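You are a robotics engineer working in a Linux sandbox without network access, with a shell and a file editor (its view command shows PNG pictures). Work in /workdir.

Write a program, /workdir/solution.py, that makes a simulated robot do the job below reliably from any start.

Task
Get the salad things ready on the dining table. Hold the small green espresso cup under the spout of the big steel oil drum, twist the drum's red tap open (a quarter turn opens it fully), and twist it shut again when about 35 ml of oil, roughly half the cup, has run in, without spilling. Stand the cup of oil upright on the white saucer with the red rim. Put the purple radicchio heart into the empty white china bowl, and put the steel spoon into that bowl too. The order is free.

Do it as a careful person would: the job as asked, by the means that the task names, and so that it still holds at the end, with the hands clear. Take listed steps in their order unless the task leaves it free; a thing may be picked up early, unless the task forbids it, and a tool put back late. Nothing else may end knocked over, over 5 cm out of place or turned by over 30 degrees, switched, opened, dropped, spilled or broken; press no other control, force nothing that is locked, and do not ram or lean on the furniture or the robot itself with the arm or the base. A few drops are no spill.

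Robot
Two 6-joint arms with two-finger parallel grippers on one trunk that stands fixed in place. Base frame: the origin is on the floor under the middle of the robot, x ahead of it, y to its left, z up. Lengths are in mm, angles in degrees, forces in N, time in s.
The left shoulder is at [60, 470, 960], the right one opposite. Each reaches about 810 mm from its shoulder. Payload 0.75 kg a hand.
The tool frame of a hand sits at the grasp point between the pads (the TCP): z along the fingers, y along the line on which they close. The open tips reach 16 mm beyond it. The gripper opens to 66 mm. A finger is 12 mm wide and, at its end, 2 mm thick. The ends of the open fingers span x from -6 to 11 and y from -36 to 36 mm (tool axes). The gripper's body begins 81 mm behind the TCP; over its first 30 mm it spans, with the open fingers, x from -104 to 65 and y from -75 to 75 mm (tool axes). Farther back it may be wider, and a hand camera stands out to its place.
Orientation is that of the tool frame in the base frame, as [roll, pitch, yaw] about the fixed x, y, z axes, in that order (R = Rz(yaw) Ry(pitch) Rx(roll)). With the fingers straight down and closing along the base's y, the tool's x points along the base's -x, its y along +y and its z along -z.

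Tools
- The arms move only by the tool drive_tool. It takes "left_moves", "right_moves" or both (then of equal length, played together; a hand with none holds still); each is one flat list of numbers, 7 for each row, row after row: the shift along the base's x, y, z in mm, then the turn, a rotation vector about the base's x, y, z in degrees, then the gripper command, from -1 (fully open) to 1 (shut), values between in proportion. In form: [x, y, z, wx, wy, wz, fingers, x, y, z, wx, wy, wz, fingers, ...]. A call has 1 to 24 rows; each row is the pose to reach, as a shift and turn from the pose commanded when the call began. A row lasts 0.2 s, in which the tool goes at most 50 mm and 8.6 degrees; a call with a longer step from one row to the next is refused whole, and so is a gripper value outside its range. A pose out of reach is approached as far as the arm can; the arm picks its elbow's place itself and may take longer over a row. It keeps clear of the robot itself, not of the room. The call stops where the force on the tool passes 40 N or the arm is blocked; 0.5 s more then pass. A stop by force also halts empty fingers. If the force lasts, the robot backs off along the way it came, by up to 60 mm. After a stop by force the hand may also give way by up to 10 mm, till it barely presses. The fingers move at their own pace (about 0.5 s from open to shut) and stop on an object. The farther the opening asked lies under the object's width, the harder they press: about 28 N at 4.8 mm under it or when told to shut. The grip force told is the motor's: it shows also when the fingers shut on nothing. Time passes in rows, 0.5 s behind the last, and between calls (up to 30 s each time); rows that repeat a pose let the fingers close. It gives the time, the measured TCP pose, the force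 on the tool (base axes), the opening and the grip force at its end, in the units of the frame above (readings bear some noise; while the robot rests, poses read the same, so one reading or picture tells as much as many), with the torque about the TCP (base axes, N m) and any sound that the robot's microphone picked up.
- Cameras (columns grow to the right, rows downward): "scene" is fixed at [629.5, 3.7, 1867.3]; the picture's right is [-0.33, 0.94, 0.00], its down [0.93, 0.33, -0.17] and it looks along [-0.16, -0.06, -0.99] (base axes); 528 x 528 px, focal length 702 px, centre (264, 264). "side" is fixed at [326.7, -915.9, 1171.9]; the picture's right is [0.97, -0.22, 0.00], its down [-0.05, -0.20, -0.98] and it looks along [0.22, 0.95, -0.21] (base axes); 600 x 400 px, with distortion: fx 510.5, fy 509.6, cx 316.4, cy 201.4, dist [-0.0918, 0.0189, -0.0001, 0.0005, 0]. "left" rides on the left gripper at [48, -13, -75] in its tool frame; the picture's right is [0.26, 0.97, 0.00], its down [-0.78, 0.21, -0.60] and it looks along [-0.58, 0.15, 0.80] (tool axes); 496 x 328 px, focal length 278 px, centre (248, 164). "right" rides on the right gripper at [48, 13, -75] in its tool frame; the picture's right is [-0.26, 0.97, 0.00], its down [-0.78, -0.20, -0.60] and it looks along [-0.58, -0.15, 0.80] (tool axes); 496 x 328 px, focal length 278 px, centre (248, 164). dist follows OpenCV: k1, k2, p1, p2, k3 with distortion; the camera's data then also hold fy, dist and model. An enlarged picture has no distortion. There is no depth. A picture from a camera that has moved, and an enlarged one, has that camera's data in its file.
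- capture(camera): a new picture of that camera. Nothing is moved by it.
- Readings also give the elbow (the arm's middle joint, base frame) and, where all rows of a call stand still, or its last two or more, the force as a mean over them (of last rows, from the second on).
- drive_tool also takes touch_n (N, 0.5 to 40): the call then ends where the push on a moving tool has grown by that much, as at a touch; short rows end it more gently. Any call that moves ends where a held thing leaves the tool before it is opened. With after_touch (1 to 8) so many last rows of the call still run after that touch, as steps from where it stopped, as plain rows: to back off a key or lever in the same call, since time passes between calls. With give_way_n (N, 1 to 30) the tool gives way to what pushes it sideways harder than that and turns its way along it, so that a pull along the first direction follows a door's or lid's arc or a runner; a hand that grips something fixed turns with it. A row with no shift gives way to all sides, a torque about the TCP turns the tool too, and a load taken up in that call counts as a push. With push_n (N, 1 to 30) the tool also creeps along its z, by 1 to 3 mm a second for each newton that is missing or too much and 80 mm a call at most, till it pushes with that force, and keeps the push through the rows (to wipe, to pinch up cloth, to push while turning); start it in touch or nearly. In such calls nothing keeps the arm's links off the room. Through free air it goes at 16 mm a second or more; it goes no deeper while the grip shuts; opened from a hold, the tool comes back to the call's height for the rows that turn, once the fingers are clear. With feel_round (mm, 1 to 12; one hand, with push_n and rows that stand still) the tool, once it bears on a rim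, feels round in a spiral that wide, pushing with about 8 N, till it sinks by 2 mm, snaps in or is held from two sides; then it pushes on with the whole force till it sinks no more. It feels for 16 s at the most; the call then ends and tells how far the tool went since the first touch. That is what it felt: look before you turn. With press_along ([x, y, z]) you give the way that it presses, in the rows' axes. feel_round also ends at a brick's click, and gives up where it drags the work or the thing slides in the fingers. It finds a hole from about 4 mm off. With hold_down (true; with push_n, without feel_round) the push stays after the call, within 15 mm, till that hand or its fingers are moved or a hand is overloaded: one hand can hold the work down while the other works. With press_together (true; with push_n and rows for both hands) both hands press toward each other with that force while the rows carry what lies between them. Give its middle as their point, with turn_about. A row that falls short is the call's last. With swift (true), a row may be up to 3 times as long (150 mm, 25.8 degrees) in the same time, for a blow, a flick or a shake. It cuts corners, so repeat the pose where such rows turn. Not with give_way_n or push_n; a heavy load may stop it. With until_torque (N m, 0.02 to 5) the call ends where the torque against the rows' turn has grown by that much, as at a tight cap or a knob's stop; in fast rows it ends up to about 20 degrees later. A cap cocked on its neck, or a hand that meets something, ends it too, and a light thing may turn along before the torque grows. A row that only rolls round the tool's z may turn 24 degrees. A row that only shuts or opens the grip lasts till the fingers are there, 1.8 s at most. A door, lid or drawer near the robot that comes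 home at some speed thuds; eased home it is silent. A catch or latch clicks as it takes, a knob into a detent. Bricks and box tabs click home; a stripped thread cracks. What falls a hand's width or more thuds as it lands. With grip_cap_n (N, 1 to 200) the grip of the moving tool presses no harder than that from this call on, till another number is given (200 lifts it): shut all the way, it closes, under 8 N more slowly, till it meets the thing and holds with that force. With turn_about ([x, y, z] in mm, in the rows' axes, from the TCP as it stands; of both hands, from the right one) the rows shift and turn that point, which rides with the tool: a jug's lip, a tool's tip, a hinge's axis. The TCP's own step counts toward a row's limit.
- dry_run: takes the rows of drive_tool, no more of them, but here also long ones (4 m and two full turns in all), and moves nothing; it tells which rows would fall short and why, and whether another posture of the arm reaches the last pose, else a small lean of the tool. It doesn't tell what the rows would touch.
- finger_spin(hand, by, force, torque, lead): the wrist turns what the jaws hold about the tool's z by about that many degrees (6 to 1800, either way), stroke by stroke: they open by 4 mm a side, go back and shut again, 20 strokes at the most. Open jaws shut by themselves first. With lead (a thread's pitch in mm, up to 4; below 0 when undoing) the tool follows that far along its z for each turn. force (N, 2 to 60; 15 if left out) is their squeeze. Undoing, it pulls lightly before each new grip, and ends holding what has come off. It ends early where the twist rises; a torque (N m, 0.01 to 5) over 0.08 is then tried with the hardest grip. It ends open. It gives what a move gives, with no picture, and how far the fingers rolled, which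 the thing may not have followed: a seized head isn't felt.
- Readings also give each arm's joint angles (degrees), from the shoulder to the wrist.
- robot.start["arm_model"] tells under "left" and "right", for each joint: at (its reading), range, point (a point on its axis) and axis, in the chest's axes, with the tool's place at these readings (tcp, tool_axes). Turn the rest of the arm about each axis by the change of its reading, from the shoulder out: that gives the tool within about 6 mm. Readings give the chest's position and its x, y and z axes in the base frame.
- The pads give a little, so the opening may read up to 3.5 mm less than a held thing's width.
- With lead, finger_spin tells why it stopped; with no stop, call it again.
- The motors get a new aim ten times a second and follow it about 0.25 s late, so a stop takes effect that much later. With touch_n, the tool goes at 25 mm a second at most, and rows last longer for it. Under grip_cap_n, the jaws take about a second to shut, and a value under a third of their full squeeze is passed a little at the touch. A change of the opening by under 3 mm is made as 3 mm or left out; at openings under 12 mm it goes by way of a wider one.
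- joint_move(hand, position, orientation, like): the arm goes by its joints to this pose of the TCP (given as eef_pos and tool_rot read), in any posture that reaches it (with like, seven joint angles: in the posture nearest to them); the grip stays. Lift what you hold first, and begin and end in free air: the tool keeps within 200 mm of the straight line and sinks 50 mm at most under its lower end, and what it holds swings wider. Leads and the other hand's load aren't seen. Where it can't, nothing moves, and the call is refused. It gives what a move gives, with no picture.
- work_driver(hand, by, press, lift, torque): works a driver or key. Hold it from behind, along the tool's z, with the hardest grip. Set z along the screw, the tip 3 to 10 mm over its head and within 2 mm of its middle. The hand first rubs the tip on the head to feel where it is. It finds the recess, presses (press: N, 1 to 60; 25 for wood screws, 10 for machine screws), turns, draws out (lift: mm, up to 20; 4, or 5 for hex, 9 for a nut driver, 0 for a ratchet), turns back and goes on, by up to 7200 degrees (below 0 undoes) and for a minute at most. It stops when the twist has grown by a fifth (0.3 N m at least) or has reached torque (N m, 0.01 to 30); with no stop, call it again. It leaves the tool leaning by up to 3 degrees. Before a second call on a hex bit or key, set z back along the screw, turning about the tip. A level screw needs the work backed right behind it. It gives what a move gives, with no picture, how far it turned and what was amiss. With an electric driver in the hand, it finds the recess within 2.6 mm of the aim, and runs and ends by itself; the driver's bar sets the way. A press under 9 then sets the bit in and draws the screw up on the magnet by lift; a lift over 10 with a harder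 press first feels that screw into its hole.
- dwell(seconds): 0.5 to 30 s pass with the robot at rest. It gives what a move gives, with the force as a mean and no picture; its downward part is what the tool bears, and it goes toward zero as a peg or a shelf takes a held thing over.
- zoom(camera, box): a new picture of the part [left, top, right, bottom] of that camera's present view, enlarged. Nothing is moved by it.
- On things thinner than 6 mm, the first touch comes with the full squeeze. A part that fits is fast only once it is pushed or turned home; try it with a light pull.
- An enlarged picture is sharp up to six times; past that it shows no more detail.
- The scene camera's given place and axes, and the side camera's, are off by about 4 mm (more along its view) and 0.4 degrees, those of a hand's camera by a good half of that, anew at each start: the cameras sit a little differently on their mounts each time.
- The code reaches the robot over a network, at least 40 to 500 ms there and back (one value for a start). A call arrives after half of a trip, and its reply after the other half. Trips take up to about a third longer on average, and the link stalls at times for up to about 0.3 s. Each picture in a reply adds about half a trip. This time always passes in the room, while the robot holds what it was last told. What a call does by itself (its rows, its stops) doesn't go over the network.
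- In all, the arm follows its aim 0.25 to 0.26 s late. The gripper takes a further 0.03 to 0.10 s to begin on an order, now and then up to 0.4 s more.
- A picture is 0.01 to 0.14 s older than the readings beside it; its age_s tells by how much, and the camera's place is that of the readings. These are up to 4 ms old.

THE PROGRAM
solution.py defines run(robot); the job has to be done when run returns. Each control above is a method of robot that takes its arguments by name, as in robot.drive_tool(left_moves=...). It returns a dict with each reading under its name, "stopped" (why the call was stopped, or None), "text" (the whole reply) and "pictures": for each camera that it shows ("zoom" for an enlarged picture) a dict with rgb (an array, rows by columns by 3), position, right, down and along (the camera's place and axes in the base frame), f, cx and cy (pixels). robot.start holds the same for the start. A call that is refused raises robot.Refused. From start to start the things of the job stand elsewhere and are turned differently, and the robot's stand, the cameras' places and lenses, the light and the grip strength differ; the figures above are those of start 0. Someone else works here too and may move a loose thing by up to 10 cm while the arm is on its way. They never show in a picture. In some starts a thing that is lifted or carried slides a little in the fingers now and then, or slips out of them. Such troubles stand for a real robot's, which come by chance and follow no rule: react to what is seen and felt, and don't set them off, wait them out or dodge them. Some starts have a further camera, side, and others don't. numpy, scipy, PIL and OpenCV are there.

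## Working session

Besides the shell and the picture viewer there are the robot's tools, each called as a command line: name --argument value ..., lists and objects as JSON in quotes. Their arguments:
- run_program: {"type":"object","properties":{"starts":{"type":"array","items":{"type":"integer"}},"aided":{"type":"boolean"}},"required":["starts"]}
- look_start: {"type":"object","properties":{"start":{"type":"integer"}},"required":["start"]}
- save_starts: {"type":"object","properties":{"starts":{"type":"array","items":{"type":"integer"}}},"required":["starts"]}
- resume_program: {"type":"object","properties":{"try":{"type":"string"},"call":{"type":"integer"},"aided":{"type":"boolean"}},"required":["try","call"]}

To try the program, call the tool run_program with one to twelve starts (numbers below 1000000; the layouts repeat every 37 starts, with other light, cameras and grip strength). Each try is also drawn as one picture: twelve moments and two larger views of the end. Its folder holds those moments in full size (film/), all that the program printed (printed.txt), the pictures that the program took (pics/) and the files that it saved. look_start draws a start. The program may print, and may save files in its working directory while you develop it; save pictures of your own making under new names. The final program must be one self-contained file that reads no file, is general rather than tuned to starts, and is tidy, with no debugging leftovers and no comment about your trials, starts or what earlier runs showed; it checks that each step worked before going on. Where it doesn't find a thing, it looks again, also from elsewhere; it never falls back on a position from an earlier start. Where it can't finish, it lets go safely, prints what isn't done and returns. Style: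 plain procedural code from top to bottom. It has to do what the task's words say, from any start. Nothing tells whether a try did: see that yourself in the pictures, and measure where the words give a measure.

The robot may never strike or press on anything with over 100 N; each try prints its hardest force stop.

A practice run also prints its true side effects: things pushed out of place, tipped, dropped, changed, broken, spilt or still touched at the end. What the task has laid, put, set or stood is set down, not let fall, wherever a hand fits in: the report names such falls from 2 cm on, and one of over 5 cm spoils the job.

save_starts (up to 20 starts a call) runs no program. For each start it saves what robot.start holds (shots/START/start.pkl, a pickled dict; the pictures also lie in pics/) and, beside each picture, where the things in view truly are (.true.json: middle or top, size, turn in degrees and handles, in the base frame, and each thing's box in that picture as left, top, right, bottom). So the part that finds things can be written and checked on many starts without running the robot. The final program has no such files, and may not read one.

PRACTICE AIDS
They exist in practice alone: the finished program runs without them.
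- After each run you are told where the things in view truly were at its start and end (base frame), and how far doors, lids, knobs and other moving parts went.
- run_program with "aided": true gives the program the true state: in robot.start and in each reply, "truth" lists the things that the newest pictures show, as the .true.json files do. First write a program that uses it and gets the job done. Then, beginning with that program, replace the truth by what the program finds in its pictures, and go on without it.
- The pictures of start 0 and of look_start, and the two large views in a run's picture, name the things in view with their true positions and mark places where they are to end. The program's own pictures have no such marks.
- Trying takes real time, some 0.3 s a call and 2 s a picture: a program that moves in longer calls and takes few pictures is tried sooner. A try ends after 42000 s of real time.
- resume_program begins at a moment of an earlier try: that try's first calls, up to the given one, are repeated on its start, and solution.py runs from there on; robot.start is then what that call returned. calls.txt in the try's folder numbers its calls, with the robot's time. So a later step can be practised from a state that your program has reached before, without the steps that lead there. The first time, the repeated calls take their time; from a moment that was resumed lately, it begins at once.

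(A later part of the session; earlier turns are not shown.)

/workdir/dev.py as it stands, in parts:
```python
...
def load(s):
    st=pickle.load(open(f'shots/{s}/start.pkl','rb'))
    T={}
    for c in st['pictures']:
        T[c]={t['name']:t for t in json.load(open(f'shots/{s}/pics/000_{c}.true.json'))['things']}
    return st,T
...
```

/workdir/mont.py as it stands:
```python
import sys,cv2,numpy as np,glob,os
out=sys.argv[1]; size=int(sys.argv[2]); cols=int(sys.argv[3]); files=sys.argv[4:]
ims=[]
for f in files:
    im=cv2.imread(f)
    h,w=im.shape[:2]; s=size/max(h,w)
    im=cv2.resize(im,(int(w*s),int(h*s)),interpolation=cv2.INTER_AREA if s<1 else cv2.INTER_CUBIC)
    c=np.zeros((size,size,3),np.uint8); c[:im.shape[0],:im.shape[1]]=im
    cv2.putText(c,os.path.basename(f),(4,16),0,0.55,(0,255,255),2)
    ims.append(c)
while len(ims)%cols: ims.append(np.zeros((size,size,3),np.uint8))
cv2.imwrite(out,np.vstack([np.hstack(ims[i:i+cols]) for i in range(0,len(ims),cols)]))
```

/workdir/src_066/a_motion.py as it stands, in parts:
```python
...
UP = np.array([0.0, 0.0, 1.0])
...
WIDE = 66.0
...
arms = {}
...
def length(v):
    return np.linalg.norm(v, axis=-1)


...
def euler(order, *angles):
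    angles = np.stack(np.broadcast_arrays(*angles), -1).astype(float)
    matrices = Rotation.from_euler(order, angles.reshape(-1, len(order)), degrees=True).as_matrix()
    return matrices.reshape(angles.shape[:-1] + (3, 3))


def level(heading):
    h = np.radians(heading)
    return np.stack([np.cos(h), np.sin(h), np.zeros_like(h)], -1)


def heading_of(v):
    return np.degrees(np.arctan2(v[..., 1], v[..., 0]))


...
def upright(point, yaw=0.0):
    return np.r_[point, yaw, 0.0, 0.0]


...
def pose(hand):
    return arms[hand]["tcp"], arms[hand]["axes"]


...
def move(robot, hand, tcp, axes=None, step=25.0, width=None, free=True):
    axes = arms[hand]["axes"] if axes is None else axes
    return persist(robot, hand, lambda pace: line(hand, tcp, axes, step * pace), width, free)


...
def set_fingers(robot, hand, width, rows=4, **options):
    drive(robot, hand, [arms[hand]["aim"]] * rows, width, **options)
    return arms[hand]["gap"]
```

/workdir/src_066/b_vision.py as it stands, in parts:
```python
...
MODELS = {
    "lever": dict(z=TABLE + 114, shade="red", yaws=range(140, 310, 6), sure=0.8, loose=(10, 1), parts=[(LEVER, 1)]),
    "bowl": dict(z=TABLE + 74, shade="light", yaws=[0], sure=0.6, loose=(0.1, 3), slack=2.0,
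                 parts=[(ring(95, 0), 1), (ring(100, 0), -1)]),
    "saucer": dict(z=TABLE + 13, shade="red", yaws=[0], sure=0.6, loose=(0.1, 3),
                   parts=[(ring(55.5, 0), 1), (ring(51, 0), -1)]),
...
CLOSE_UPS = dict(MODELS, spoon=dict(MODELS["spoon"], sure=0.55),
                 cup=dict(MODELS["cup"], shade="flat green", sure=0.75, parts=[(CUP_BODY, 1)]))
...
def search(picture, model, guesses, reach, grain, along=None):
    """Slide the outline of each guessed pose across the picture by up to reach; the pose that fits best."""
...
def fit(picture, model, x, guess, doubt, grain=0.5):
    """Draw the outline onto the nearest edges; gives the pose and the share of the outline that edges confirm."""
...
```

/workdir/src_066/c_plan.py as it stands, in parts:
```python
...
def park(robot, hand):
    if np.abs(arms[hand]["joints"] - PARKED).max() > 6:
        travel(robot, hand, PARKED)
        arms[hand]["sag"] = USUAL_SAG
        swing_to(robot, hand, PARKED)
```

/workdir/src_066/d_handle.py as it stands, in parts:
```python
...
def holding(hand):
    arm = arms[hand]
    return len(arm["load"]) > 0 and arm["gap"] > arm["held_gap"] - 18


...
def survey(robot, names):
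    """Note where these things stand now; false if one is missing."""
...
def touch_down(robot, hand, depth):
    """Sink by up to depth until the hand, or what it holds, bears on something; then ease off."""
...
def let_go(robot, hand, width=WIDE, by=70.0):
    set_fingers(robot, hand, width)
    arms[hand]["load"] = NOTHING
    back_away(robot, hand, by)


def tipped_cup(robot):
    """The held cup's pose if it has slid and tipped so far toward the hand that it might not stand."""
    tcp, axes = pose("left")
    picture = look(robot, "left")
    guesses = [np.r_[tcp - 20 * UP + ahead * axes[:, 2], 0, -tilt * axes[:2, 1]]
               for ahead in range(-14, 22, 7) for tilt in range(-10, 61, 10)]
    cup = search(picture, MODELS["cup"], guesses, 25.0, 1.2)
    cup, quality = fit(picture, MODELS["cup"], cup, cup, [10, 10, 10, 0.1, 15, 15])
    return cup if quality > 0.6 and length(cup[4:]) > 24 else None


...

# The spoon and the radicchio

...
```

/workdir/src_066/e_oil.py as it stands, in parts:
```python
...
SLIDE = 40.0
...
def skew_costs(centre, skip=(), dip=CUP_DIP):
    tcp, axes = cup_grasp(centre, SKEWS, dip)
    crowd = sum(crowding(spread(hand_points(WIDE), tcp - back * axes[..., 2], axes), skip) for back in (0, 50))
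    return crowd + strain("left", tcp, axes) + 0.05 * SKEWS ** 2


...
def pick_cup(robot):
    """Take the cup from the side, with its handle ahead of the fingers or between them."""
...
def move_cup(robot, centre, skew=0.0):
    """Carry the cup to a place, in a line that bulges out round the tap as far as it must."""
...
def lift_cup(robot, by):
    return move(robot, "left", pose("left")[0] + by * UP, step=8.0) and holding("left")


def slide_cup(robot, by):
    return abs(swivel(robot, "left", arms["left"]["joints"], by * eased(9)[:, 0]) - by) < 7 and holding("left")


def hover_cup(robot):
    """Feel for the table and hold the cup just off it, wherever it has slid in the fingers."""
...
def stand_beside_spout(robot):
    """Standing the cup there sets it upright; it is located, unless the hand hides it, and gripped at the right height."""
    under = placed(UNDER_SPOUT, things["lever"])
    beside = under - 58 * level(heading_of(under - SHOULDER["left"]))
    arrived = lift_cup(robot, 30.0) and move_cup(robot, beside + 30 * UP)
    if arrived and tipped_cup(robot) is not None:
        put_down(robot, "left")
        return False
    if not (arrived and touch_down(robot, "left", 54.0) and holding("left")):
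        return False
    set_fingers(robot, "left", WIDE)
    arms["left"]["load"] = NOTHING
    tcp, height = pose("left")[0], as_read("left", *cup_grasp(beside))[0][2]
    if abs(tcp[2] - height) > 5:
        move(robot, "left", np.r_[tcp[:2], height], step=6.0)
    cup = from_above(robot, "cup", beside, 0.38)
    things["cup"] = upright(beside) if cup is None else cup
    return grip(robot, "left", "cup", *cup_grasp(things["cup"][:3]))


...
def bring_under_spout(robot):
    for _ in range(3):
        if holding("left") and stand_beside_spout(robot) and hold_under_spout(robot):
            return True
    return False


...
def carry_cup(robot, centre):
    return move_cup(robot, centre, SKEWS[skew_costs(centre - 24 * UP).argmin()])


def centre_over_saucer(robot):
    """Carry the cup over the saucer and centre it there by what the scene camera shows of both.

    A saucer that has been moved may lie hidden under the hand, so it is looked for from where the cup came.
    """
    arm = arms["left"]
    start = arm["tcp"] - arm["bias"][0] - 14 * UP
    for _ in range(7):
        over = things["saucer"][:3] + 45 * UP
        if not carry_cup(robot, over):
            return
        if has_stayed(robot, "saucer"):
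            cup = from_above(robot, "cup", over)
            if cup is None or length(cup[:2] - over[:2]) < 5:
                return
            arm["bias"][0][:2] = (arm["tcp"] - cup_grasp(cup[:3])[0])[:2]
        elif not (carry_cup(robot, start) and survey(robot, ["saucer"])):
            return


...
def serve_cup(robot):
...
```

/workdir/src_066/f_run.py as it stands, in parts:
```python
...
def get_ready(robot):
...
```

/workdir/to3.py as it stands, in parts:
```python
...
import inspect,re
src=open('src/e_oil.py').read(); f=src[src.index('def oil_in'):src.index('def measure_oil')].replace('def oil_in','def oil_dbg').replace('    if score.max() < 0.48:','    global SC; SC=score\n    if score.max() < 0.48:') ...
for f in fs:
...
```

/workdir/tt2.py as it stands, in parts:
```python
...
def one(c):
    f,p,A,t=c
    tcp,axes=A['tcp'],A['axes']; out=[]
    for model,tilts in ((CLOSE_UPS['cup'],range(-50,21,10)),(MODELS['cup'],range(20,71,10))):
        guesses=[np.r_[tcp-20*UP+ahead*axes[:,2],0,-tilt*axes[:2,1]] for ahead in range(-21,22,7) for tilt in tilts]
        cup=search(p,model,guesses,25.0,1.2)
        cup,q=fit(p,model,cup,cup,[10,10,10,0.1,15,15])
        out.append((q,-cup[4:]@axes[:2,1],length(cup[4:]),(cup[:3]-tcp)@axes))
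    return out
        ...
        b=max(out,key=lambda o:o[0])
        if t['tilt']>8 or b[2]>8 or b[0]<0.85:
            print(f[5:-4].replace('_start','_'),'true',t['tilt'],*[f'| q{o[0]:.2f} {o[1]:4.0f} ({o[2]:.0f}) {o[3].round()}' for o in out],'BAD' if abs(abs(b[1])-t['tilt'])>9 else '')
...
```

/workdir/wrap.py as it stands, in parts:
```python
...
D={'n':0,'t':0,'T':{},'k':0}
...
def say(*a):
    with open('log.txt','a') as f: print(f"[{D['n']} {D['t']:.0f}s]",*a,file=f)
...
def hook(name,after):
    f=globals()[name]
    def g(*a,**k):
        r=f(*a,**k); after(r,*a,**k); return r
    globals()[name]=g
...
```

```bash
cd /workdir; sed -i "s/((CLOSE_UPS\['cup'\],range(-50,21,10)),(MODELS\['cup'\],range(20,71,10)))/((CLOSE_UPS['cup'],(-50,-40,-30,-20)),(CLOSE_UPS['cup'],(0,)),(MODELS['cup'],range(20,71,10)))/; s/i%9==0/True/; s/if t\['tilt'\]>8 or b\[2\]>8 or b\[0\]<0.85/if abs(abs(b[1])-t['tilt'])>7 or b[0]<0.8/" tt2.py; time python3 tt2.py
```

```text
064_35/k057_tilt true 0 | q1.02   -8 (9) [10.  2. 10.] | q1.02   -8 (9) [10.  2. 10.] | q0.75    4 (5) [10.  1.  5.] 
066_213/k085_tilt true 0 | q0.97   -4 (4) [14.  2.  8.] | q1.00    8 (8) [14.  2.  5.] | q0.56   13 (14) [13.  1. -3.] 
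070_36/k140_held true 0 | q1.00   -9 (9) [ 1. -0. -2.] | q1.00   -3 (4) [ 1. -0. -4.] | q0.51   41 (43) [ 0.  3. 20.] 
070_38/k224_held true 0 | q0.69  -46 (49) [11.  4. 12.] | q0.92   -9 (13) [12.  4. 10.] | q0.58   27 (28) [15.  5. 23.] 
070_58/k064_held true 0 | q0.72    2 (3) [-0.  4. 12.] | q0.87   18 (19) [4. 5. 5.] | q0.67   12 (13) [4. 5. 2.] BAD
070_58/k207_held true 0 | q0.73    2 (10) [4. 4. 5.] | q0.57    0 (8) [2. 7. 8.] | q0.63    7 (13) [3. 5. 3.] 
070_58/k325_held true 0 | q0.61   -2 (6) [-2.  6. 14.] | q0.60    5 (9) [-3.  6. 10.] | q0.61    5 (8) [-3.  6. 10.] 
070_61/k304_held true 0 | q1.00   -8 (8) [ 9. -1. 10.] | q1.00   -8 (8) [ 9. -1. 10.] | q0.66    0 (0) [ 9. -1.  6.] 
070_61/k307_held true 0 | q0.97   -8 (8) [ 9. -1. 10.] | q1.00   -7 (7) [ 9. -1. 10.] | q0.55   12 (12) [11. 12. -3.] 
070_95/k267_held true 0 | q0.74   -2 (6) [6. 3. 9.] | q0.71   -0 (7) [-4.  2. 18.] | q0.63   45 (46) [ 1.  9. 21.] 
070_58/k223_held true 1 | q0.59   -1 (7) [-3.  7. 15.] | q0.59   -1 (7) [-3.  7. 15.] | q0.67    8 (13) [1. 3. 7.] 
070_95/k251_held true 2 | q0.67  -19 (23) [5. 6. 8.] | q0.41  -19 (22) [4. 6. 2.] | q0.58   38 (39) [4. 8. 8.] BAD
070_220/k224_held true 4 | q0.92  -49 (49) [ 0. -2.  6.] | q0.70    7 (12) [1. 0. 4.] | q0.65   12 (12) [ 3. -2. -5.] BAD
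070_38/k109_held true 17 | q0.79   -6 (7) [ 6.  3. 12.] | q0.60   11 (11) [ 7.  2. 13.] | q0.74   15 (16) [ 6.  3. 13.] BAD
070_220/k081_held true 22 | q1.03  -36 (36) [ 6. -1. 13.] | q1.00  -24 (24) [ 6. -1. 12.] | q0.52   23 (23) [10. -0. 21.] BAD
070_249/k051_held true 27 | q0.79  -28 (28) [10. -3. 29.] | q0.29    8 (14) [29.  4. 36.] | q0.98   34 (34) [13. -2. 28.] 
070_249/k049_held true 33 | q0.74  -26 (26) [11. -3. 30.] | q0.39   -1 (2) [37. -0. 34.] | q0.77   39 (39) [ 9.  0. 34.] 
070_38/k052_held true 57 | q0.60  -19 (19) [14. 10.  5.] | q0.61    9 (12) [14. -5.  9.] | q1.03   49 (49) [16.  1. 13.] 
452
real	0m41.734s
user	1m21.449s
sys	0m0.580s
```

```bash
cd /workdir; python3 - <<'E'
import re
s=open('src/d_handle.py').read()
a=s.index('def tipped_cup'); b=s.index('# The spoon and the radicchio')
s=s[:a]+'''def cup_tilt(robot):
    """How far the held cup's mouth has tipped toward the hand, or below zero away from it; a slight tilt counts as none."""
    tcp, axes = pose("left")
    picture = look(robot, "left")
    for model, tilts, sure in ((MODELS["cup"], range(20, 71, 10), 0.75), (CLOSE_UPS["cup"], range(-50, -9, 10), 0.97)):
        guesses = [np.r_[tcp - 20 * UP + ahead * axes[:, 2], 0, -tilt * axes[:2, 1]]
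                   for ahead in range(-21, 22, 7) for tilt in tilts]
        cup = search(picture, model, guesses, 25.0, 1.2)
        cup, quality = fit(picture, model, cup, cup, [10, 10, 10, 0.1, 15, 15])
        if quality > sure and length(cup[4:]) > 18:
            return -cup[4:] @ axes[:2, 1]
    return 0.0


def put_down(robot, hand):
    """Set down what the hand still holds, where it is, and take the hand away.

    A tipped cup is righted by pitching the hand; what the table leaves no room for is done by rocking it on its foot.
    """
    if holding(hand):
        tcp, axes = pose(hand)
        tilt = cup_tilt(robot) if hand == "left" else 0.0
        pitch = np.clip(tilt, -8.0, 50.0)
        if tilt:
            move(robot, hand, tcp + 6 * UP, axes @ euler("Y", pitch), step=10.0)
        touch_down(robot, hand, 250.0)
        if tilt != pitch:
            rock = 50 * np.sin(np.radians(tilt - pitch)) * level(heading_of(axes[:, 2]))
            move(robot, hand, pose(hand)[0] + rock - 6 * UP, step=5.0, free=False)
    let_go(robot, hand)
    park(robot, hand)


'''+s[b:]
open('src/d_handle.py','w').write(s)
s=open('src/e_oil.py').read()
s=s.replace("if arrived and tipped_cup(robot) is not None:","if arrived and cup_tilt(robot):")
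open('src/e_oil.py','w').write(s)
E
cat > tt3.py <<'E'
import glob,pickle,sys,time
from multiprocessing import Pool
exec(''.join(open(f).read() for f in sorted(glob.glob('src/*.py'))))
files=sorted(sum((glob.glob(g) for g in (sys.argv[1:] or ['runs/070_*/k*_held.pkl','runs/0[6-9]*/k*_tilt.pkl'])),[]))
def one(f):
    global look
    p,T,th,A=pickle.load(open(f,'rb')); arms.update(A)
    if not 45<A['left']['gap']<60: return None
    look=lambda *a: p
    return f[5:-4],T['espresso cup']['tilt'],round(float(cup_tilt(None)))
if __name__=='__main__':
    with Pool(4) as pool: res=[r for r in pool.map(one,files) if r]
    print(len(res),[(t,e) for f,t,e in sorted(res,key=lambda r:r[1]) if t>12 or e])
    print([r for r in res if (r[1]>18 or r[2]) and abs(r[1]-abs(r[2]))>8])
E
python3 tt3.py
```

```text
453 [(15, 18), (17, 0), (20, 23), (20, 24), (22, -36), (22, 23), (23, 26), (26, -26), (27, 28), (27, 28), (27, 34), (27, 30), (28, 28), (28, 29), (28, -42), (28, 30), (29, -29), (29, -28), (29, 29), (29, 32), (32, -32), (33, 39), (35, 33), (37, 38), (37, 38), (42, 46), (42, 47), (42, 40), (43, 49), (43, 50), (45, -47), (49, 46), (51, -53), (57, 49), (62, 58), (65, 62)]
[('070_start220/k081_held', 22, -36), ('070_start220/k083_held', 28, -42)]
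```

```bash
cd /workdir; python3 - <<'E'
s=open('src/d_handle.py').read()
a=s.index('def put_down'); b=s.index('# The spoon and the radicchio')
s=s[:a]+'''def stand_cup(robot, depth):
    """Set the held cup down under the hand; if it hangs tipped, its foot goes there first and it is rocked upright."""
    tcp, axes = pose("left")
    lean = 50 * np.sin(np.radians(cup_tilt(robot))) * level(heading_of(axes[:, 2]))
    if lean.any():
        move(robot, "left", tcp - lean, axes, step=8.0)
        touch_down(robot, "left", depth)
        move(robot, "left", np.r_[tcp[:2], pose("left")[0][2] - 6], axes, step=5.0, free=False)
    return touch_down(robot, "left", depth) and holding("left")


def put_down(robot, hand):
    """Set down what the hand still holds, where it is, and take the hand away."""
    if holding(hand) and hand == "left":
        stand_cup(robot, 250.0)
    elif holding(hand):
        touch_down(robot, hand, 250.0)
    let_go(robot, hand)
    park(robot, hand)


'''+s[b:]
open('src/d_handle.py','w').write(s)
s=open('src/e_oil.py').read()
old=s[s.index('    arrived = lift_cup(robot, 30.0)'):s.index('    set_fingers(robot, "left", WIDE)\n    arms["left"]["load"]')]
s=s.replace(old,'''    if not (lift_cup(robot, 30.0) and move_cup(robot, beside + 30 * UP) and stand_cup(robot, 54.0)):
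        return False
''')
s=s.replace('''    return move(robot, "left", pose("left")[0] + by * UP, step=8.0) and holding("left")
''','''    tcp, axes = pose("left")
    for _ in range(3):
        if move(robot, "left", tcp + by * UP, axes, step=8.0) and pose("left")[0][2] > tcp[2] + by - 8:
            return holding("left")
    return False
''')
s=s.replace('things["saucer"][:3] + 45 * UP','things["saucer"][:3] + 56 * UP').replace('skew_costs(centre - 24 * UP)','skew_costs(centre - 35 * UP)')
open('src/e_oil.py','w').write(s)
E
python3 - <<'E'
import glob,re,numpy as np
errs=[]
for f in glob.glob('/workdir/runs/0[456]*/log.txt'):
    L=open(f).read().split('\n')
    for i,l in enumerate(L[:-3]):
        if 'swivel l [ -1.4' in l and 'top saucer' in L[i+1] and ' l ' in L[i+2]:
            errs.append(float(re.search(r'err \[(.*?)\]',L[i+2])[1].split()[2]))
print(len(errs),np.sort(errs)[:12],np.median(errs))
E
cat > tr17.py <<'E'

hook('cup_tilt',lambda r,robot: say('EVENT tilt',round(r),'true',D['T']['espresso cup']['tilt']) if r or D['T']['espresso cup']['tilt']>10 else None)
def _stood(r,robot,d):
    if D['T']['espresso cup']['tilt']>10:
        robot.capture(camera='left'); say('EVENT stood',r,D['T']['espresso cup'])
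hook('stand_cup',_stood)
hook('lift_cup',lambda r,*a: r or say('EVENT lift false'))
def trial(robot):
    get_ready(robot); survey(robot,MODELS)
    for k in range(3):
        if pick_cup(robot) and bring_under_spout(robot):
            hover_cup(robot); slide_cup(robot,-SLIDE)
        else:
            say('EVENT not under spout'); put_down(robot,'left')
        serve_cup(robot)
E
./mk.sh tr17.py; grep -n "centre - 35\|start = arm" src/e_oil.py
```

```text
76 [-25.2 -23.7 -22.7 -21.8 -21.4 -21.1 -20.5 -20.5 -20.4 -19.8 -19.5 -19.3] -9.8
368:    return move_cup(robot, centre, SKEWS[skew_costs(centre - 35 * UP).argmin()])
377:    start = arm["tcp"] - arm["bias"][0] - 14 * UP
```

run_program --starts '[220,249,36,38,45,58,61,92,174]' --aided true

```text
start 220: the program ran to its end; ended at 445 s after 232 calls; force stops 0; side effects: none; picture: runs/072_start220/film.png
truly, at the start (base frame, mm): espresso cup middle [458.0, 111.0, 816.0], turned -50.0 degrees; saucer middle [397.0, -30.0, 797.0], turned 133.0 degrees; radicchio heart middle [658.0, -35.0, 816.0], turned 135.0 degrees; china bowl middle [700.0, -219.0, 829.0], turned 135.0 degrees; spoon middle [519.0, -81.0, 799.0], turned -134.0 degrees; oil tap middle [592.0, 54.0, 904.0], turned to 0.0 degrees (shut 0.0, open 90.0)
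truly, at the end (base frame, mm): espresso cup middle [398.0, -45.0, 824.0], turned -94.0 degrees; saucer middle [397.0, -30.0, 797.0], turned 133.0 degrees; radicchio heart middle [658.0, -35.0, 816.0], turned 135.0 degrees; china bowl middle [700.0, -219.0, 829.0], turned 135.0 degrees; spoon middle [519.0, -81.0, 799.0], turned -134.0 degrees; oil drum middle [719.0, 181.0, 1032.0], turned -45.0 degrees
truly, parts that move: oil tap turns from 0 (shut) to 90 (open) degrees: 0 at the start, 0 to 0 on the way, 0 at the end

start 249: the program ran to its end; ended at 195 s after 119 calls; force stops 0; side effects: my cup tipped; picture: runs/072_start249/film.png
truly, at the start (base frame, mm): espresso cup middle [460.0, 205.0, 816.0], turned 135.0 degrees; saucer middle [410.0, 83.0, 797.0], turned -155.0 degrees; radicchio heart middle [658.0, 35.0, 816.0], turned 135.0 degrees; china bowl middle [700.0, -148.0, 829.0], turned 135.0 degrees; spoon middle [507.0, 4.0, 799.0], turned -126.0 degrees; oil tap middle [592.0, 125.0, 904.0], turned to 0.0 degrees (shut 0.0, open 90.0)
truly, at the end (base frame, mm): espresso cup middle [436.0, 121.0, 821.0], turned 51.0 degrees; saucer middle [410.0, 83.0, 797.0], turned -155.0 degrees; radicchio heart middle [658.0, 35.0, 816.0], turned 135.0 degrees; china bowl middle [700.0, -148.0, 829.0], turned 135.0 degrees; spoon middle [507.0, 4.0, 799.0], turned -126.0 degrees; oil tap middle [592.0, 125.0, 904.0], turned to 0.0 degrees (shut 0.0, open 90.0); oil drum middle [717.0, 251.0, 1032.0], turned -45.0 degrees; oil drum lid middle [742.0, 276.0, 1214.0], turned -45.0 degrees
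truly, parts that move: oil tap turns from 0 (shut) to 90 (open) degrees: 0 at the start, 0 to 0 on the way, 0 at the end
CRASH "solution.py", line 1497, in g
    r=f(*a,**k); after(r,*a,**k); return r
  File "solution.py", line 1039, in pick_cup
    find(robot, "cup")
    ~~~~^^^^^^^^^^^^^^
  File "solution.py", line 741, in find
    raise Unfinished(f"the {name} was not found")
<run_path>.Unfinished: the cup was not found

start 36: the program ran to its end; ended at 337 s after 160 calls; force stops 0; side effects: my cup tipped; picture: runs/072_start36/film.png
truly, at the start (base frame, mm): espresso cup middle [541.0, 20.0, 816.0], turned 142.0 degrees; saucer middle [390.0, -8.0, 797.0], turned -100.0 degrees; radicchio heart middle [658.0, -35.0, 816.0], turned 135.0 degrees; china bowl middle [700.0, -219.0, 829.0], turned 135.0 degrees; spoon middle [523.0, -119.0, 799.0], turned 49.0 degrees; oil tap middle [592.0, 54.0, 904.0], turned to 0.0 degrees (shut 0.0, open 90.0)
truly, at the end (base frame, mm): espresso cup middle [383.0, -3.0, 819.0], turned 106.0 degrees; saucer middle [390.0, -8.0, 797.0], turned -100.0 degrees; radicchio heart middle [658.0, -35.0, 816.0], turned 135.0 degrees; china bowl middle [700.0, -219.0, 829.0], turned 135.0 degrees; spoon middle [523.0, -119.0, 799.0], turned 49.0 degrees; oil drum middle [718.0, 181.0, 1032.0], turned -45.0 degrees
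truly, parts that move: oil tap turns from 0 (shut) to 90 (open) degrees: 0 at the start, 0 to 0 on the way, -0 at the end
CRASH "solution.py", line 1497, in g
    r=f(*a,**k); after(r,*a,**k); return r
  File "solution.py", line 1039, in pick_cup
    find(robot, "cup")
    ~~~~^^^^^^^^^^^^^^
  File "solution.py", line 741, in find
    raise Unfinished(f"the {name} was not found")
<run_path>.Unfinished: the cup was not found

start 38: the program ran to its end; ended at 509 s after 256 calls; force stops 0; side effects: none; picture: runs/072_start38/film.png
truly, at the start (base frame, mm): espresso cup middle [460.0, 134.0, 816.0], turned 135.0 degrees; saucer middle [354.0, 48.0, 797.0], turned 89.0 degrees; radicchio heart middle [658.0, -35.0, 816.0], turned 135.0 degrees; china bowl middle [700.0, -219.0, 829.0], turned 135.0 degrees; spoon middle [515.0, -81.0, 799.0], turned -72.0 degrees; oil tap middle [592.0, 54.0, 904.0], turned to 0.0 degrees (shut 0.0, open 90.0)
truly, at the end (base frame, mm): espresso cup middle [354.0, 53.0, 824.0], turned 97.0 degrees; saucer middle [354.0, 48.0, 797.0], turned 89.0 degrees; radicchio heart middle [658.0, -35.0, 816.0], turned 135.0 degrees; china bowl middle [700.0, -219.0, 829.0], turned 135.0 degrees; spoon middle [515.0, -81.0, 799.0], turned -72.0 degrees; oil drum middle [718.0, 181.0, 1032.0], turned -45.0 degrees
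truly, parts that move: oil tap turns from 0 (shut) to 90 (open) degrees: 0 at the start, 0 to 0 on the way, -0 at the end

start 45: the program ran to its end; ended at 492 s after 271 calls; force stops 0; side effects: none; picture: runs/072_start45/film.png
truly, at the start (base frame, mm): espresso cup middle [446.0, 131.0, 816.0], turned 132.0 degrees; saucer middle [363.0, 17.0, 797.0], turned -13.0 degrees; radicchio heart middle [658.0, -35.0, 816.0], turned 135.0 degrees; china bowl middle [700.0, -219.0, 829.0], turned 135.0 degrees; spoon middle [494.0, -99.0, 799.0], turned -167.0 degrees; oil tap middle [592.0, 54.0, 904.0], turned to 0.0 degrees (shut 0.0, open 90.0)
truly, at the end (base frame, mm): espresso cup middle [368.0, 17.0, 824.0], turned 92.0 degrees; saucer middle [363.0, 17.0, 797.0], turned -13.0 degrees; radicchio heart middle [658.0, -35.0, 816.0], turned 135.0 degrees; china bowl middle [700.0, -219.0, 829.0], turned 135.0 degrees; spoon middle [494.0, -99.0, 799.0], turned -167.0 degrees; oil drum middle [720.0, 178.0, 1032.0], turned -44.0 degrees
truly, parts that move: oil tap turns from 0 (shut) to 90 (open) degrees: 0 at the start, 0 to 0 on the way, -0 at the end

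start 58: the program ran to its end; ended at 360 s after 228 calls; force stops 0; side effects: none; picture: runs/072_start58/film.png
truly, at the start (base frame, mm): espresso cup middle [458.0, 103.0, 816.0], turned -48.0 degrees; saucer middle [382.0, 28.0, 797.0], turned 135.0 degrees; radicchio heart middle [658.0, -35.0, 816.0], turned 135.0 degrees; china bowl middle [700.0, -219.0, 829.0], turned 135.0 degrees; spoon middle [491.0, -75.0, 799.0], turned -138.0 degrees; oil tap middle [592.0, 54.0, 904.0], turned to 0.0 degrees (shut 0.0, open 90.0)
truly, at the end (base frame, mm): espresso cup middle [389.0, 16.0, 824.0], turned -94.0 degrees; saucer middle [382.0, 28.0, 797.0], turned 135.0 degrees; radicchio heart middle [658.0, -35.0, 816.0], turned 135.0 degrees; china bowl middle [700.0, -219.0, 829.0], turned 135.0 degrees; spoon middle [491.0, -75.0, 799.0], turned -138.0 degrees; oil drum middle [718.0, 181.0, 1032.0], turned -45.0 degrees
truly, parts that move: oil tap turns from 0 (shut) to 90 (open) degrees: 0 at the start, 0 to 0 on the way, -0 at the end

start 61: the program ran to its end; ended at 212 s after 137 calls; force stops 0; side effects: none; picture: runs/072_start61/film.png
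truly, at the start (base frame, mm): espresso cup middle [460.0, 134.0, 816.0], turned 135.0 degrees; saucer middle [375.0, -4.0, 797.0], turned 35.0 degrees; radicchio heart middle [658.0, -35.0, 816.0], turned 135.0 degrees; china bowl middle [700.0, -219.0, 829.0], turned 135.0 degrees; spoon middle [532.0, -137.0, 799.0], turned 30.0 degrees; oil tap middle [592.0, 54.0, 904.0], turned to 0.0 degrees (shut 0.0, open 90.0)
truly, at the end (base frame, mm): espresso cup middle [379.0, 1.0, 824.0], turned 91.0 degrees; saucer middle [375.0, -4.0, 797.0], turned 35.0 degrees; radicchio heart middle [658.0, -35.0, 816.0], turned 135.0 degrees; china bowl middle [700.0, -219.0, 829.0], turned 135.0 degrees; spoon middle [533.0, -137.0, 799.0], turned 30.0 degrees; oil drum middle [718.0, 181.0, 1032.0], turned -45.0 degrees
truly, parts that move: oil tap turns from 0 (shut) to 90 (open) degrees: 0 at the start, 0 to 0 on the way, -0 at the end

start 92: the program ran to its end; ended at 338 s after 204 calls; force stops 0; side effects: none; picture: runs/072_start92/film.png
truly, at the start (base frame, mm): espresso cup middle [460.0, 134.0, 816.0], turned 135.0 degrees; saucer middle [403.0, 4.0, 797.0], turned 109.0 degrees; radicchio heart middle [658.0, -35.0, 816.0], turned 135.0 degrees; china bowl middle [700.0, -219.0, 829.0], turned 135.0 degrees; spoon middle [530.0, -132.0, 799.0], turned 36.0 degrees; oil tap middle [592.0, 54.0, 904.0], turned to 0.0 degrees (shut 0.0, open 90.0)
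truly, at the end (base frame, mm): espresso cup middle [402.0, 12.0, 824.0], turned 123.0 degrees; saucer middle [403.0, 4.0, 797.0], turned 109.0 degrees; radicchio heart middle [658.0, -35.0, 816.0], turned 135.0 degrees; china bowl middle [700.0, -219.0, 829.0], turned 135.0 degrees; spoon middle [530.0, -132.0, 799.0], turned 36.0 degrees; oil drum middle [718.0, 181.0, 1032.0], turned -45.0 degrees
truly, parts that move: oil tap turns from 0 (shut) to 90 (open) degrees: 0 at the start, 0 to 0 on the way, 0 at the end

start 174: the program ran to its end; ended at 389 s after 252 calls; force stops 0; side effects: none; picture: runs/072_start174/film.png
truly, at the start (base frame, mm): espresso cup middle [517.0, 118.0, 816.0], turned -31.0 degrees; saucer middle [453.0, 28.0, 797.0], turned 135.0 degrees; radicchio heart middle [673.0, -61.0, 816.0], turned -149.0 degrees; china bowl middle [771.0, -219.0, 829.0], turned 135.0 degrees; spoon middle [569.0, -17.0, 799.0], turned 54.0 degrees; oil tap middle [662.0, 55.0, 904.0], turned to 0.0 degrees (shut 0.0, open 90.0)
truly, at the end (base frame, mm): espresso cup middle [456.0, 12.0, 824.0], turned -85.0 degrees; saucer middle [453.0, 28.0, 797.0], turned 135.0 degrees; radicchio heart middle [673.0, -61.0, 816.0], turned -149.0 degrees; china bowl middle [771.0, -219.0, 829.0], turned 135.0 degrees; spoon middle [560.0, -33.0, 799.0], turned 52.0 degrees
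truly, parts that move: oil tap turns from 0 (shut) to 90 (open) degrees: 0 at the start, 0 to 0 on the way, -0 at the end
```

```bash
cd /workdir; grep -H "EVENT" runs/072_*/log.txt | sed "s/runs.072_start//; s/.log.txt//; s/'name': 'espresso cup', //; s/'size': \[[^]]*\], //" | cut -c1-170; python3 - <<'E'
import glob,re,numpy as np
rows=[]
for f in glob.glob('/workdir/runs/0[56]*/log.txt'):
    L=open(f).read().split('\n')
    for i,l in enumerate(L[:-3]):
        if 'swivel l [ -1.4' in l and 'top saucer' in L[i+1] and ' l ' in L[i+2]:
            o=[x for x in L[:i] if 'OIL' in x and 'yaw' in x]
            if not o: continue
            e=[float(v) for v in re.search(r'err \[(.*?)\]',L[i+2])[1].split()]
            off=[x for x in L[:i] if 'cup is off' in x][-1]
            rows.append((e[2],f[14:-8],re.search(r"'yaw': (\S+),",o[-1])[1],off[off.rindex('['):],re.search(r'-> (\S+)',l)[1],re.search(r'F (\[.*?\])',L[i+2])[1],e))
for r in sorted(rows): print(*r)
E
```

```text
174:[59 85s] EVENT lift false
174:[232 354s] EVENT tilt 22 true 1
220:[151 287s] EVENT tilt 0 true 21
220:[156 296s] EVENT stood True {'centre': [558.0, 102.0, 818.0], 'yaw': -74.0, 'tilt': 22, 'foot_top_z': [776.0, 860.0]}
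220:[179 343s] EVENT lift false
220:[180 343s] EVENT tilt 23 true 4
249:[28 37s] EVENT tilt 40 true 32
249:[94 155s] EVENT not under spout
36:[91 194s] EVENT not under spout
36:[124 261s] EVENT tilt 0 true 85
36:[133 281s] EVENT stood True {'centre': [383.0, -3.0, 819.0], 'yaw': 106.0, 'tilt': 85, 'foot_top_z': [773.0, 865.0]}
38:[140 273s] EVENT tilt 25 true 2
38:[202 402s] EVENT lift false
38:[203 402s] EVENT tilt 22 true 7
45:[28 39s] EVENT tilt 37 true 29
45:[63 104s] EVENT lift false
45:[123 212s] EVENT tilt 21 true 18
45:[217 390s] EVENT lift false
45:[218 390s] EVENT tilt 22 true 2
61:[82 124s] EVENT not under spout
61:[103 159s] EVENT not under spout
92:[117 186s] EVENT tilt 24 true 2
92:[151 248s] EVENT tilt 43 true 42
-25.2 051_start95 -73.0 [ 10.4  -5.5 -80. ] -12.7 [ 10. -10. -19.] [-2.4, 2.5, -25.2]
-20.5 051_start168 116.0 [ -2.1  -3.7 -80. ] -38.0 [ 17. -11. -19.] [-1.8, 2.2, -20.5]
-20.4 051_start152 114.0 [  4.6  -0.3 -81. ] -37.3 [ 18. -13. -15.] [-4.2, 2.2, -20.4]
-19.5 050_start154 119.0 [  3.7  -5.7 -80. ] -37.1 [  6.  -4. -18.] [-2.5, 2.9, -19.5]
-19.3 050_start152 114.0 [  4.6  -0.3 -82. ] -38.0 [ 11.  -9. -16.] [-4.2, 1.6, -19.3]
-18.9 051_start174 -39.0 [  0.4 -11.6 -82. ] -36.8 [ 14. -10. -14.] [-2.0, 0.8, -18.9]
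-18.7 050_start153 108.0 [  2.2   1.3 -79. ] -36.6 [ 17. -13. -17.] [-1.2, 2.9, -18.7]
-18.6 066_start214 122.0 [ -1.1  -4.1 -82. ] -36.9 [ 16. -14. -16.] [-2.8, 2.2, -18.6]
-18.2 051_start164 112.0 [  1.5  -5.4 -82. ] -37.6 [ 16. -10. -18.] [-2.5, 0.9, -18.2]
-17.1 051_start170 -57.0 [  3.4  -7.9 -83. ] -37.2 [ 18. -14. -17.] [-1.2, 3.3, -17.1]
-16.3 050_start151 113.0 [  2.   -4.7 -80. ] -36.4 [ 16. -14. -14.] [-1.8, 1.5, -16.3]
-15.9 066_start249 113.0 [  4.1  -3.9 -83. ] -37.9 [  5.  -4. -15.] [-3.1, 0.7, -15.9]
-14.9 051_start162 126.0 [  1.7  -6.1 -80. ] -37.6 [ 17. -12. -15.] [-1.1, 2.8, -14.9]
-14.5 050_start148 -72.0 [  2.8  -3.4 -80. ] -35.7 [ 12. -12. -16.] [-2.1, 0.9, -14.5]
-13.9 050_start157 -71.0 [  3.  -13.4 -81. ] -37.3 [ 15. -10. -13.] [-2.2, 0.9, -13.9]
-13.0 066_start218 113.0 [  1.3  -8.2 -82. ] -39.1 [ 14.  -9. -13.] [-2.4, 0.5, -13.0]
-12.1 055_start36 147.0 [ -2.5  -9.1 -82. ] -38.8 [  3.  -3. -10.] [-3.4, 2.6, -12.1]
-10.1 050_start155 111.0 [  2.4  -3.4 -81. ] -37.6 [ 10.  -9. -12.] [-2.1, 1.9, -10.1]
-9.0 050_start150 124.0 [  2.8  -2.6 -81. ] -37.6 [ 12. -12. -12.] [-1.1, 1.0, -9.0]
-8.6 051_start160 146.0 [  3.6  -6.2 -82. ] -37.7 [ -1.   2. -12.] [-2.0, 0.9, -8.6]
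-8.5 051_start173 107.0 [  4.5  -6.6 -81. ] -37.4 [ 15. -11. -12.] [-2.6, -0.8, -8.5]
-7.6 066_start258 151.0 [  1.2  -7.8 -81. ] -37.2 [ 14. -11. -13.] [-1.4, 0.2, -7.6]
-7.3 051_start172 113.0 [  6.2  -6.1 -83. ] -37.4 [ 12. -10. -12.] [-1.3, 0.3, -7.3]
-6.4 050_start158 113.0 [  0.6  -6.1 -82. ] -37.3 [ 12.  -8. -12.] [-0.5, 0.9, -6.4]
-6.1 066_start215 113.0 [  1.3  -6.8 -80. ] -37.5 [ 11.  -8. -13.] [-0.3, 0.7, -6.1]
-6.1 066_start217 -62.0 [  3.9  -7.7 -84. ] -39.7 [ 16. -12. -12.] [-0.6, -1.2, -6.1]
-5.8 050_start95 -73.0 [  4.   -7.6 -79. ] -37.4 [  6.  -8. -12.] [0.3, 1.2, -5.8]
-5.2 050_start149 111.0 [  6.6  -3.4 -82. ] -39.1 [ 10. -10. -10.] [-1.0, -0.3, -5.2]
-5.1 066_start219 -70.0 [  5.3  -2.9 -79. ] -38.6 [  3.  -3. -11.] [-1.4, -1.8, -5.1]
-4.9 066_start213 136.0 [  3.3  -5.3 -83. ] -38.8 [ -4.   4. -10.] [-1.2, -0.1, -4.9]
-4.6 051_start166 114.0 [  5.4  -6.7 -83. ] -38.3 [  7.  -5. -10.] [-1.7, -1.6, -4.6]
-4.4 066_start216 -82.0 [  5.4  -8.1 -81. ] -40.1 [  4.  -2. -10.] [-0.3, -1.0, -4.4]
-4.4 066_start221 143.0 [  7.7  -4.  -82. ] -38.2 [ 15. -13. -11.] [-0.4, -0.3, -4.4]
-3.8 050_start156 106.0 [  4.6  -6.6 -82. ] -37.7 [ 14.  -8. -13.] [0.5, 0.6, -3.8]
-3.6 051_start159 108.0 [  2.9  -7.9 -81. ] -38.4 [ 10.  -7. -11.] [-0.8, 0.5, -3.6]
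-3.4 055_start27 114.0 [ -0.3  -6.7 -84. ] -37.5 [ 12.  -7. -12.] [-0.6, 0.6, -3.4]
-2.5 066_start212 113.0 [  6.9  -3.9 -82. ] -38.3 [ 14. -10. -12.] [0.3, -0.7, -2.5]
```

```bash
cd /workdir; show(){ awk -v a=$2 -v b=$3 '{n=substr($1,2)+0} n>=a&&n<=b' runs/072_start$1/log.txt | sed -E "s/ q \[.*\] F/ F/; s/ sag .*//; s/'name': 'espresso cup', //; s/'size': \[[^]]*\], //; s/ +/ /g" | cut -c1-150; }; show 249 86 100; echo; show 36 108 126; echo; show 92 149 164;  python3 mont.py m1.png 260 5 runs/072_start174/o232*tilt.png runs/072_start220/o180*tilt.png runs/072_start38/o140*tilt.png runs/072_start38/o203*tilt.png runs/072_start45/o218*tilt.png runs/072_start92/o117*tilt.png runs/072_start220/o151*tilt.png runs/072_start36/o124*tilt.png; grep -h TILTFIT runs/072_start174/log.txt runs/072_start220/log.txt runs/072_start38/log.txt runs/072_start45/log.txt runs/072_start92/log.txt runs/072_start36/log.txt | grep -E "^\[(232|180|140|203|218|117|151|124) "
```

```text
[86 141s] l 5 at [381.1 135.1 860.7] [-58. 30. 0.] err [ 0.3 1. -0.5] rot 0.1 gap 65.9 F [-8. 8. 8.]
[87 141s] near cup [415. 74.9 822.2 96. 2.5 -0.9] q0.90 true [418.3 78.1 824. 97. 0. ] err [-3.3 -3.2 -1.8]
[88 141s] top cup [412.2 84.9 824.2 -0.2] q0.99 true [418.3 78.1 824. 97. 0. ] err [-6.1 6.8 0.2]
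[88 141s] stayed cup True
[89 144s] l 5 at [399.6 97.2 848.3] [-57. 31. 2.] err [-0.1 0. -0. ] rot 0.4 gap 65.9 F [-8. 11. 6.]
[90 144s] near cup [416.5 74.3 823.1 96. 3.3 -0.1] q0.96 true [418.3 78.1 824. 97. 0. ] err [-1.9 -3.8 -0.9]
[91 146s] l 8 at [414.6 73.5 837.2] [-57. 33. 2.] err [-0.8 -1.7 0. ] rot 0.4 gap 65.9 F [-9. 10. 4.]
[92 149s] grip cup True 52.4 bias [ 4. -14.1 -1.2]
[93 151s] l 8 at [413.6 71.8 866.8] [-57. 33. 2.] err [-1.2 -1. -0.2] rot 0.3 gap 52.4 F [ 2. 0. -10.]
[94 155s] STOPPED drive_tool stopped in row 10 (left hand): the held thing left the tool; the commanded pose is now the measured one
[94 155s] l 23 at [466.9 110.4 862.8] [-46. 33. 2.] err [-80.1 -57.1 4. ] rot 14.4 gap 14.8 F [-1. 2. -2.]
[94 155s] EVENT not under spout
[96 159s] l 7 at [442.4 132.8 924.6] [-47. 33. 2.] err [-0.9 -1.2 0.1] rot 0.5 gap 65.8 F [11. -9. -8.]
[97 164s] l 20 at [ 368. 413.7 1064. ] [-10. 54. 0.] err [-2.2 -1.6 4.1] rot 1.4 gap 65.8 F [12. -4. 3.]
[99 164s] top saucer [402.8 88. 803.2 0.7] q0.80 true [ 410. 83. 803. -155. 0.] err [-7.2 5. 0.2]
[100 164s] top lever [603. 147.9 904. 225.5] q1.00 true [ 608. 141. 904. -135. 0.] err [-5. 6.9 -0. ]

[108 229s] top cup [410.8 4.7 824.2 0. ] q0.00 true [509.5 90. 811. 133. 85. ] err [-98.7 -85.3 13.2]
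[108 229s] on saucer False [518.6 86.5 816. 174. 0. 0. ] {'centre': [502.0, 98.0, 811.0], 'yaw': 133.0, 'tilt': 85, 'foot_top_z': [765.0, 857.0]}
[109 229s] top saucer [395.1 -14.8 803.3 -0.6] q0.97 true [ 390. -8. 803. -100. 0.] err [ 5.1 -6.8 0.3]
[110 229s] top lever [611.2 63.9 904. 224.6] q1.00 true [ 608. 71. 904. -135. 0.] err [ 3.2 -7.1 -0. ]
[111 229s] top cup [518.3 86.5 816. 8.3] q0.62 true [509.5 90. 811. 133. 85. ] err [ 8.8 -3.5 5. ]
[112 239s] l 23 at [451. 130.2 892.9] [-32. 30. -0.] err [1. 1.2 0.9] rot 0.3 gap 66.0 F [-8. 8. 6.]
[113 242s] l 5 at [468.9 115.5 851.6] [-32. 30. -0.] err [-0.2 -1.6 -1.5] rot 0.2 gap 66.0 F [-8. 9. 7.]
[114 242s] near cup [500.2 108.7 813.4 174. 6.1 2.1] q0.83 true [509.5 90. 811. 133. 85. ] err [-9.3 18.7 2.4]
[115 242s] top cup [518.5 87. 816. 0.5] q0.67 true [509.5 90. 811. 133. 85. ] err [ 9. -3. 5.]
[115 242s] stayed cup True
[116 246s] l 4 at [477.4 120.5 841.9] [-29. 35. 5.] err [-0.2 0. 0.8] rot 0.3 gap 66.0 F [-9. 9. 5.]
[117 246s] near cup [508.4 106.7 811.9 174. 8.7 -3.2] q0.84 true [509.5 90. 811. 133. 85. ] err [-1.1 16.7 0.9]
[118 249s] l 9 at [504.5 106.4 826.3] [-26. 32. 11.] err [-1.4 0.8 0.5] rot 0.2 gap 66.0 F [-8. 9. 7.]
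[119 253s] grip cup True 54.9 bias [-10.5 19.2 -3.1]
[120 255s] l 8 at [505.3 106.6 853. ] [-26. 32. 11.] err [-0.8 -0.1 -1.9] rot 0.4 gap 54.9 F [ 5. -6. -11.]
[121 261s] l 22 at [384.5 6.1 871.5] [-55. 31. 11.] err [1. 0.1 1.3] rot 0.5 gap 54.9 F [ 0. 0. -10.]
[122 261s] top saucer [395.4 -15.5 803.3 0.5] q0.93 true [ 390. -8. 803. -100. 0.] err [ 5.4 -7.5 0.3]
[122 261s] stayed saucer True
[123 261s] top cup [384.4 -17.6 859.3 -19. ] q0.46 true [384.8 -11.6 856. 105. 85. ] err [-0.5 -6. 3.3]
[124 261s] TILTFIT [397.6 -1. 836.8 0. -7.9 -6.7] q0.70
[124 261s] TILTFIT [408.3 -4.8 847.8 -0. 17.2 23. ] q0.77
[124 261s] EVENT tilt 0 true 85
[125 266s] l 7 at [383.3 5.7 863.5] [-55. 31. 10.] err [-1.2 -0.4 0. ] rot 0.4 gap 54.8 F [ 0. -2. 6.]
[126 269s] l 6 at [385.6 5.4 858.6] [-55. 31. 11.] err [ 1.1 -0.7 1.1] rot 0.2 gap 54.8 F [-3. 4. 5.]

[150 248s] l 25 at [559.9 114. 857.8] [-35. 34. -4.] err [-0.3 0.7 -0.8] rot 0.3 gap 53.9 F [-13. 9. 2.]
[151 248s] TILTFIT [564.3 105.7 829.8 0. -28.9 -32.4] q0.95
[151 248s] EVENT tilt 43 true 42
[152 251s] l 9 at [533.4 135.4 857.4] [-35. 34. -5.] err [ 1.2 1.7 -0.4] rot 0.2 gap 53.9 F [ 14. -11. -8.]
[153 253s] l 7 at [533.7 135.1 854.2] [-35. 34. -4.] err [ 0.3 -0.3 4.8] rot 0.2 gap 53.9 F [-5. 2. 8.]
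[154 255s] l 8 at [535.7 134.1 853.3] [-36. 33. -5.] err [ 2.3 -1.3 9.9] rot 1.4 gap 53.9 F [-2. 3. 11.]
[155 256s] l 2 at [535.7 133.9 853.3] [-36. 33. -4.] err [-0.5 -0.3 -0.5] rot 0.1 gap 53.9 F [ 4. -2. 4.]
[155 256s] touch True
[156 260s] l 12 at [560.1 113.3 850.3] [-35. 34. -4.] err [ 0.2 -0.7 3. ] rot 0.6 gap 53.9 F [-14. 9. 5.]
[157 262s] l 7 at [561.6 112.4 849.5] [-35. 33. -4.] err [ 1.5 -0.9 7.2] rot 0.7 gap 53.7 F [-10. 6. 9.]
[158 264s] l 9 at [563.5 111.1 848.8] [-35. 32. -4.] err [ 3.4 -2.2 12.5] rot 1.9 gap 53.7 F [ 1. 2. 12.]
[159 265s] l 2 at [563.4 111.1 848.9] [-35. 32. -4.] err [ 0.4 -0.1 0.5] rot 0.3 gap 53.7 F [ 7. -6. 5.]
[159 265s] touch True
[161 269s] l 7 at [561.1 111.4 828.9] [-35. 32. -4.] err [-1. -0.6 0.3] rot 0.1 gap 65.8 F [-7. 4. 6.]
[162 269s] top cup [556.8 96. 816. -0.8] q1.03 true [561.3 99.8 816. 139. 1. ] err [-4.5 -3.8 0. ]
[163 272s] grip cup True 52.0 bias [ 7. 14.8 -1.9]
[164 274s] l 4 at [561.8 111.7 834.4] [-35. 32. -4.] err [-0.4 -0.3 -3.7] rot 0.3 gap 52.0 F [ 10. -9. -11.]
[124 186s] TILTFIT [632.1 126.4 849.5   0.  -12.8 -10.7] q0.72
[124 186s] TILTFIT [638.9 121.9 845.7  -0.   23.9  59. ] q0.90
[232 354s] TILTFIT [463.8  50.  863.7  -0.  -14.  -17. ] q0.81
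[151 287s] TILTFIT [560.3 126.  816.4  -0.   -5.2 -11.6] q0.75
[151 287s] TILTFIT [552.6 129.8 831.   -0.    8.4  13.5] q1.00
[180 343s] TILTFIT [581.7  70.4 826.7   0.  -13.6 -18.2] q0.79
[218 414s] TILTFIT [401.6 -11.7 862.1   0.   -8.8  -9.2] q0.68
[218 414s] TILTFIT [406.3 -16.4 856.9   0.    7.6   7.3] q1.03
[140 273s] TILTFIT [359.5  63.9 873.    0.  -22.1 -12.8] q0.86
[203 402s] TILTFIT [579.8  58.1 839.9   0.  -14.8 -16.6] q0.79
[218 390s] TILTFIT [581.8  43.  830.2  -0.  -18.6 -13. ] q0.81
[117 186s] TILTFIT [404.1  13.  868.   -0.  -22.4 -11. ] q0.85
[151 248s] TILTFIT [564.3 105.7 829.8   0.  -28.9 -32.4] q0.95
[124 261s] TILTFIT [397.6  -1.  836.8   0.   -7.9  -6.7] q0.70
[124 261s] TILTFIT [408.3  -4.8 847.8  -0.   17.2  23. ] q0.77
```

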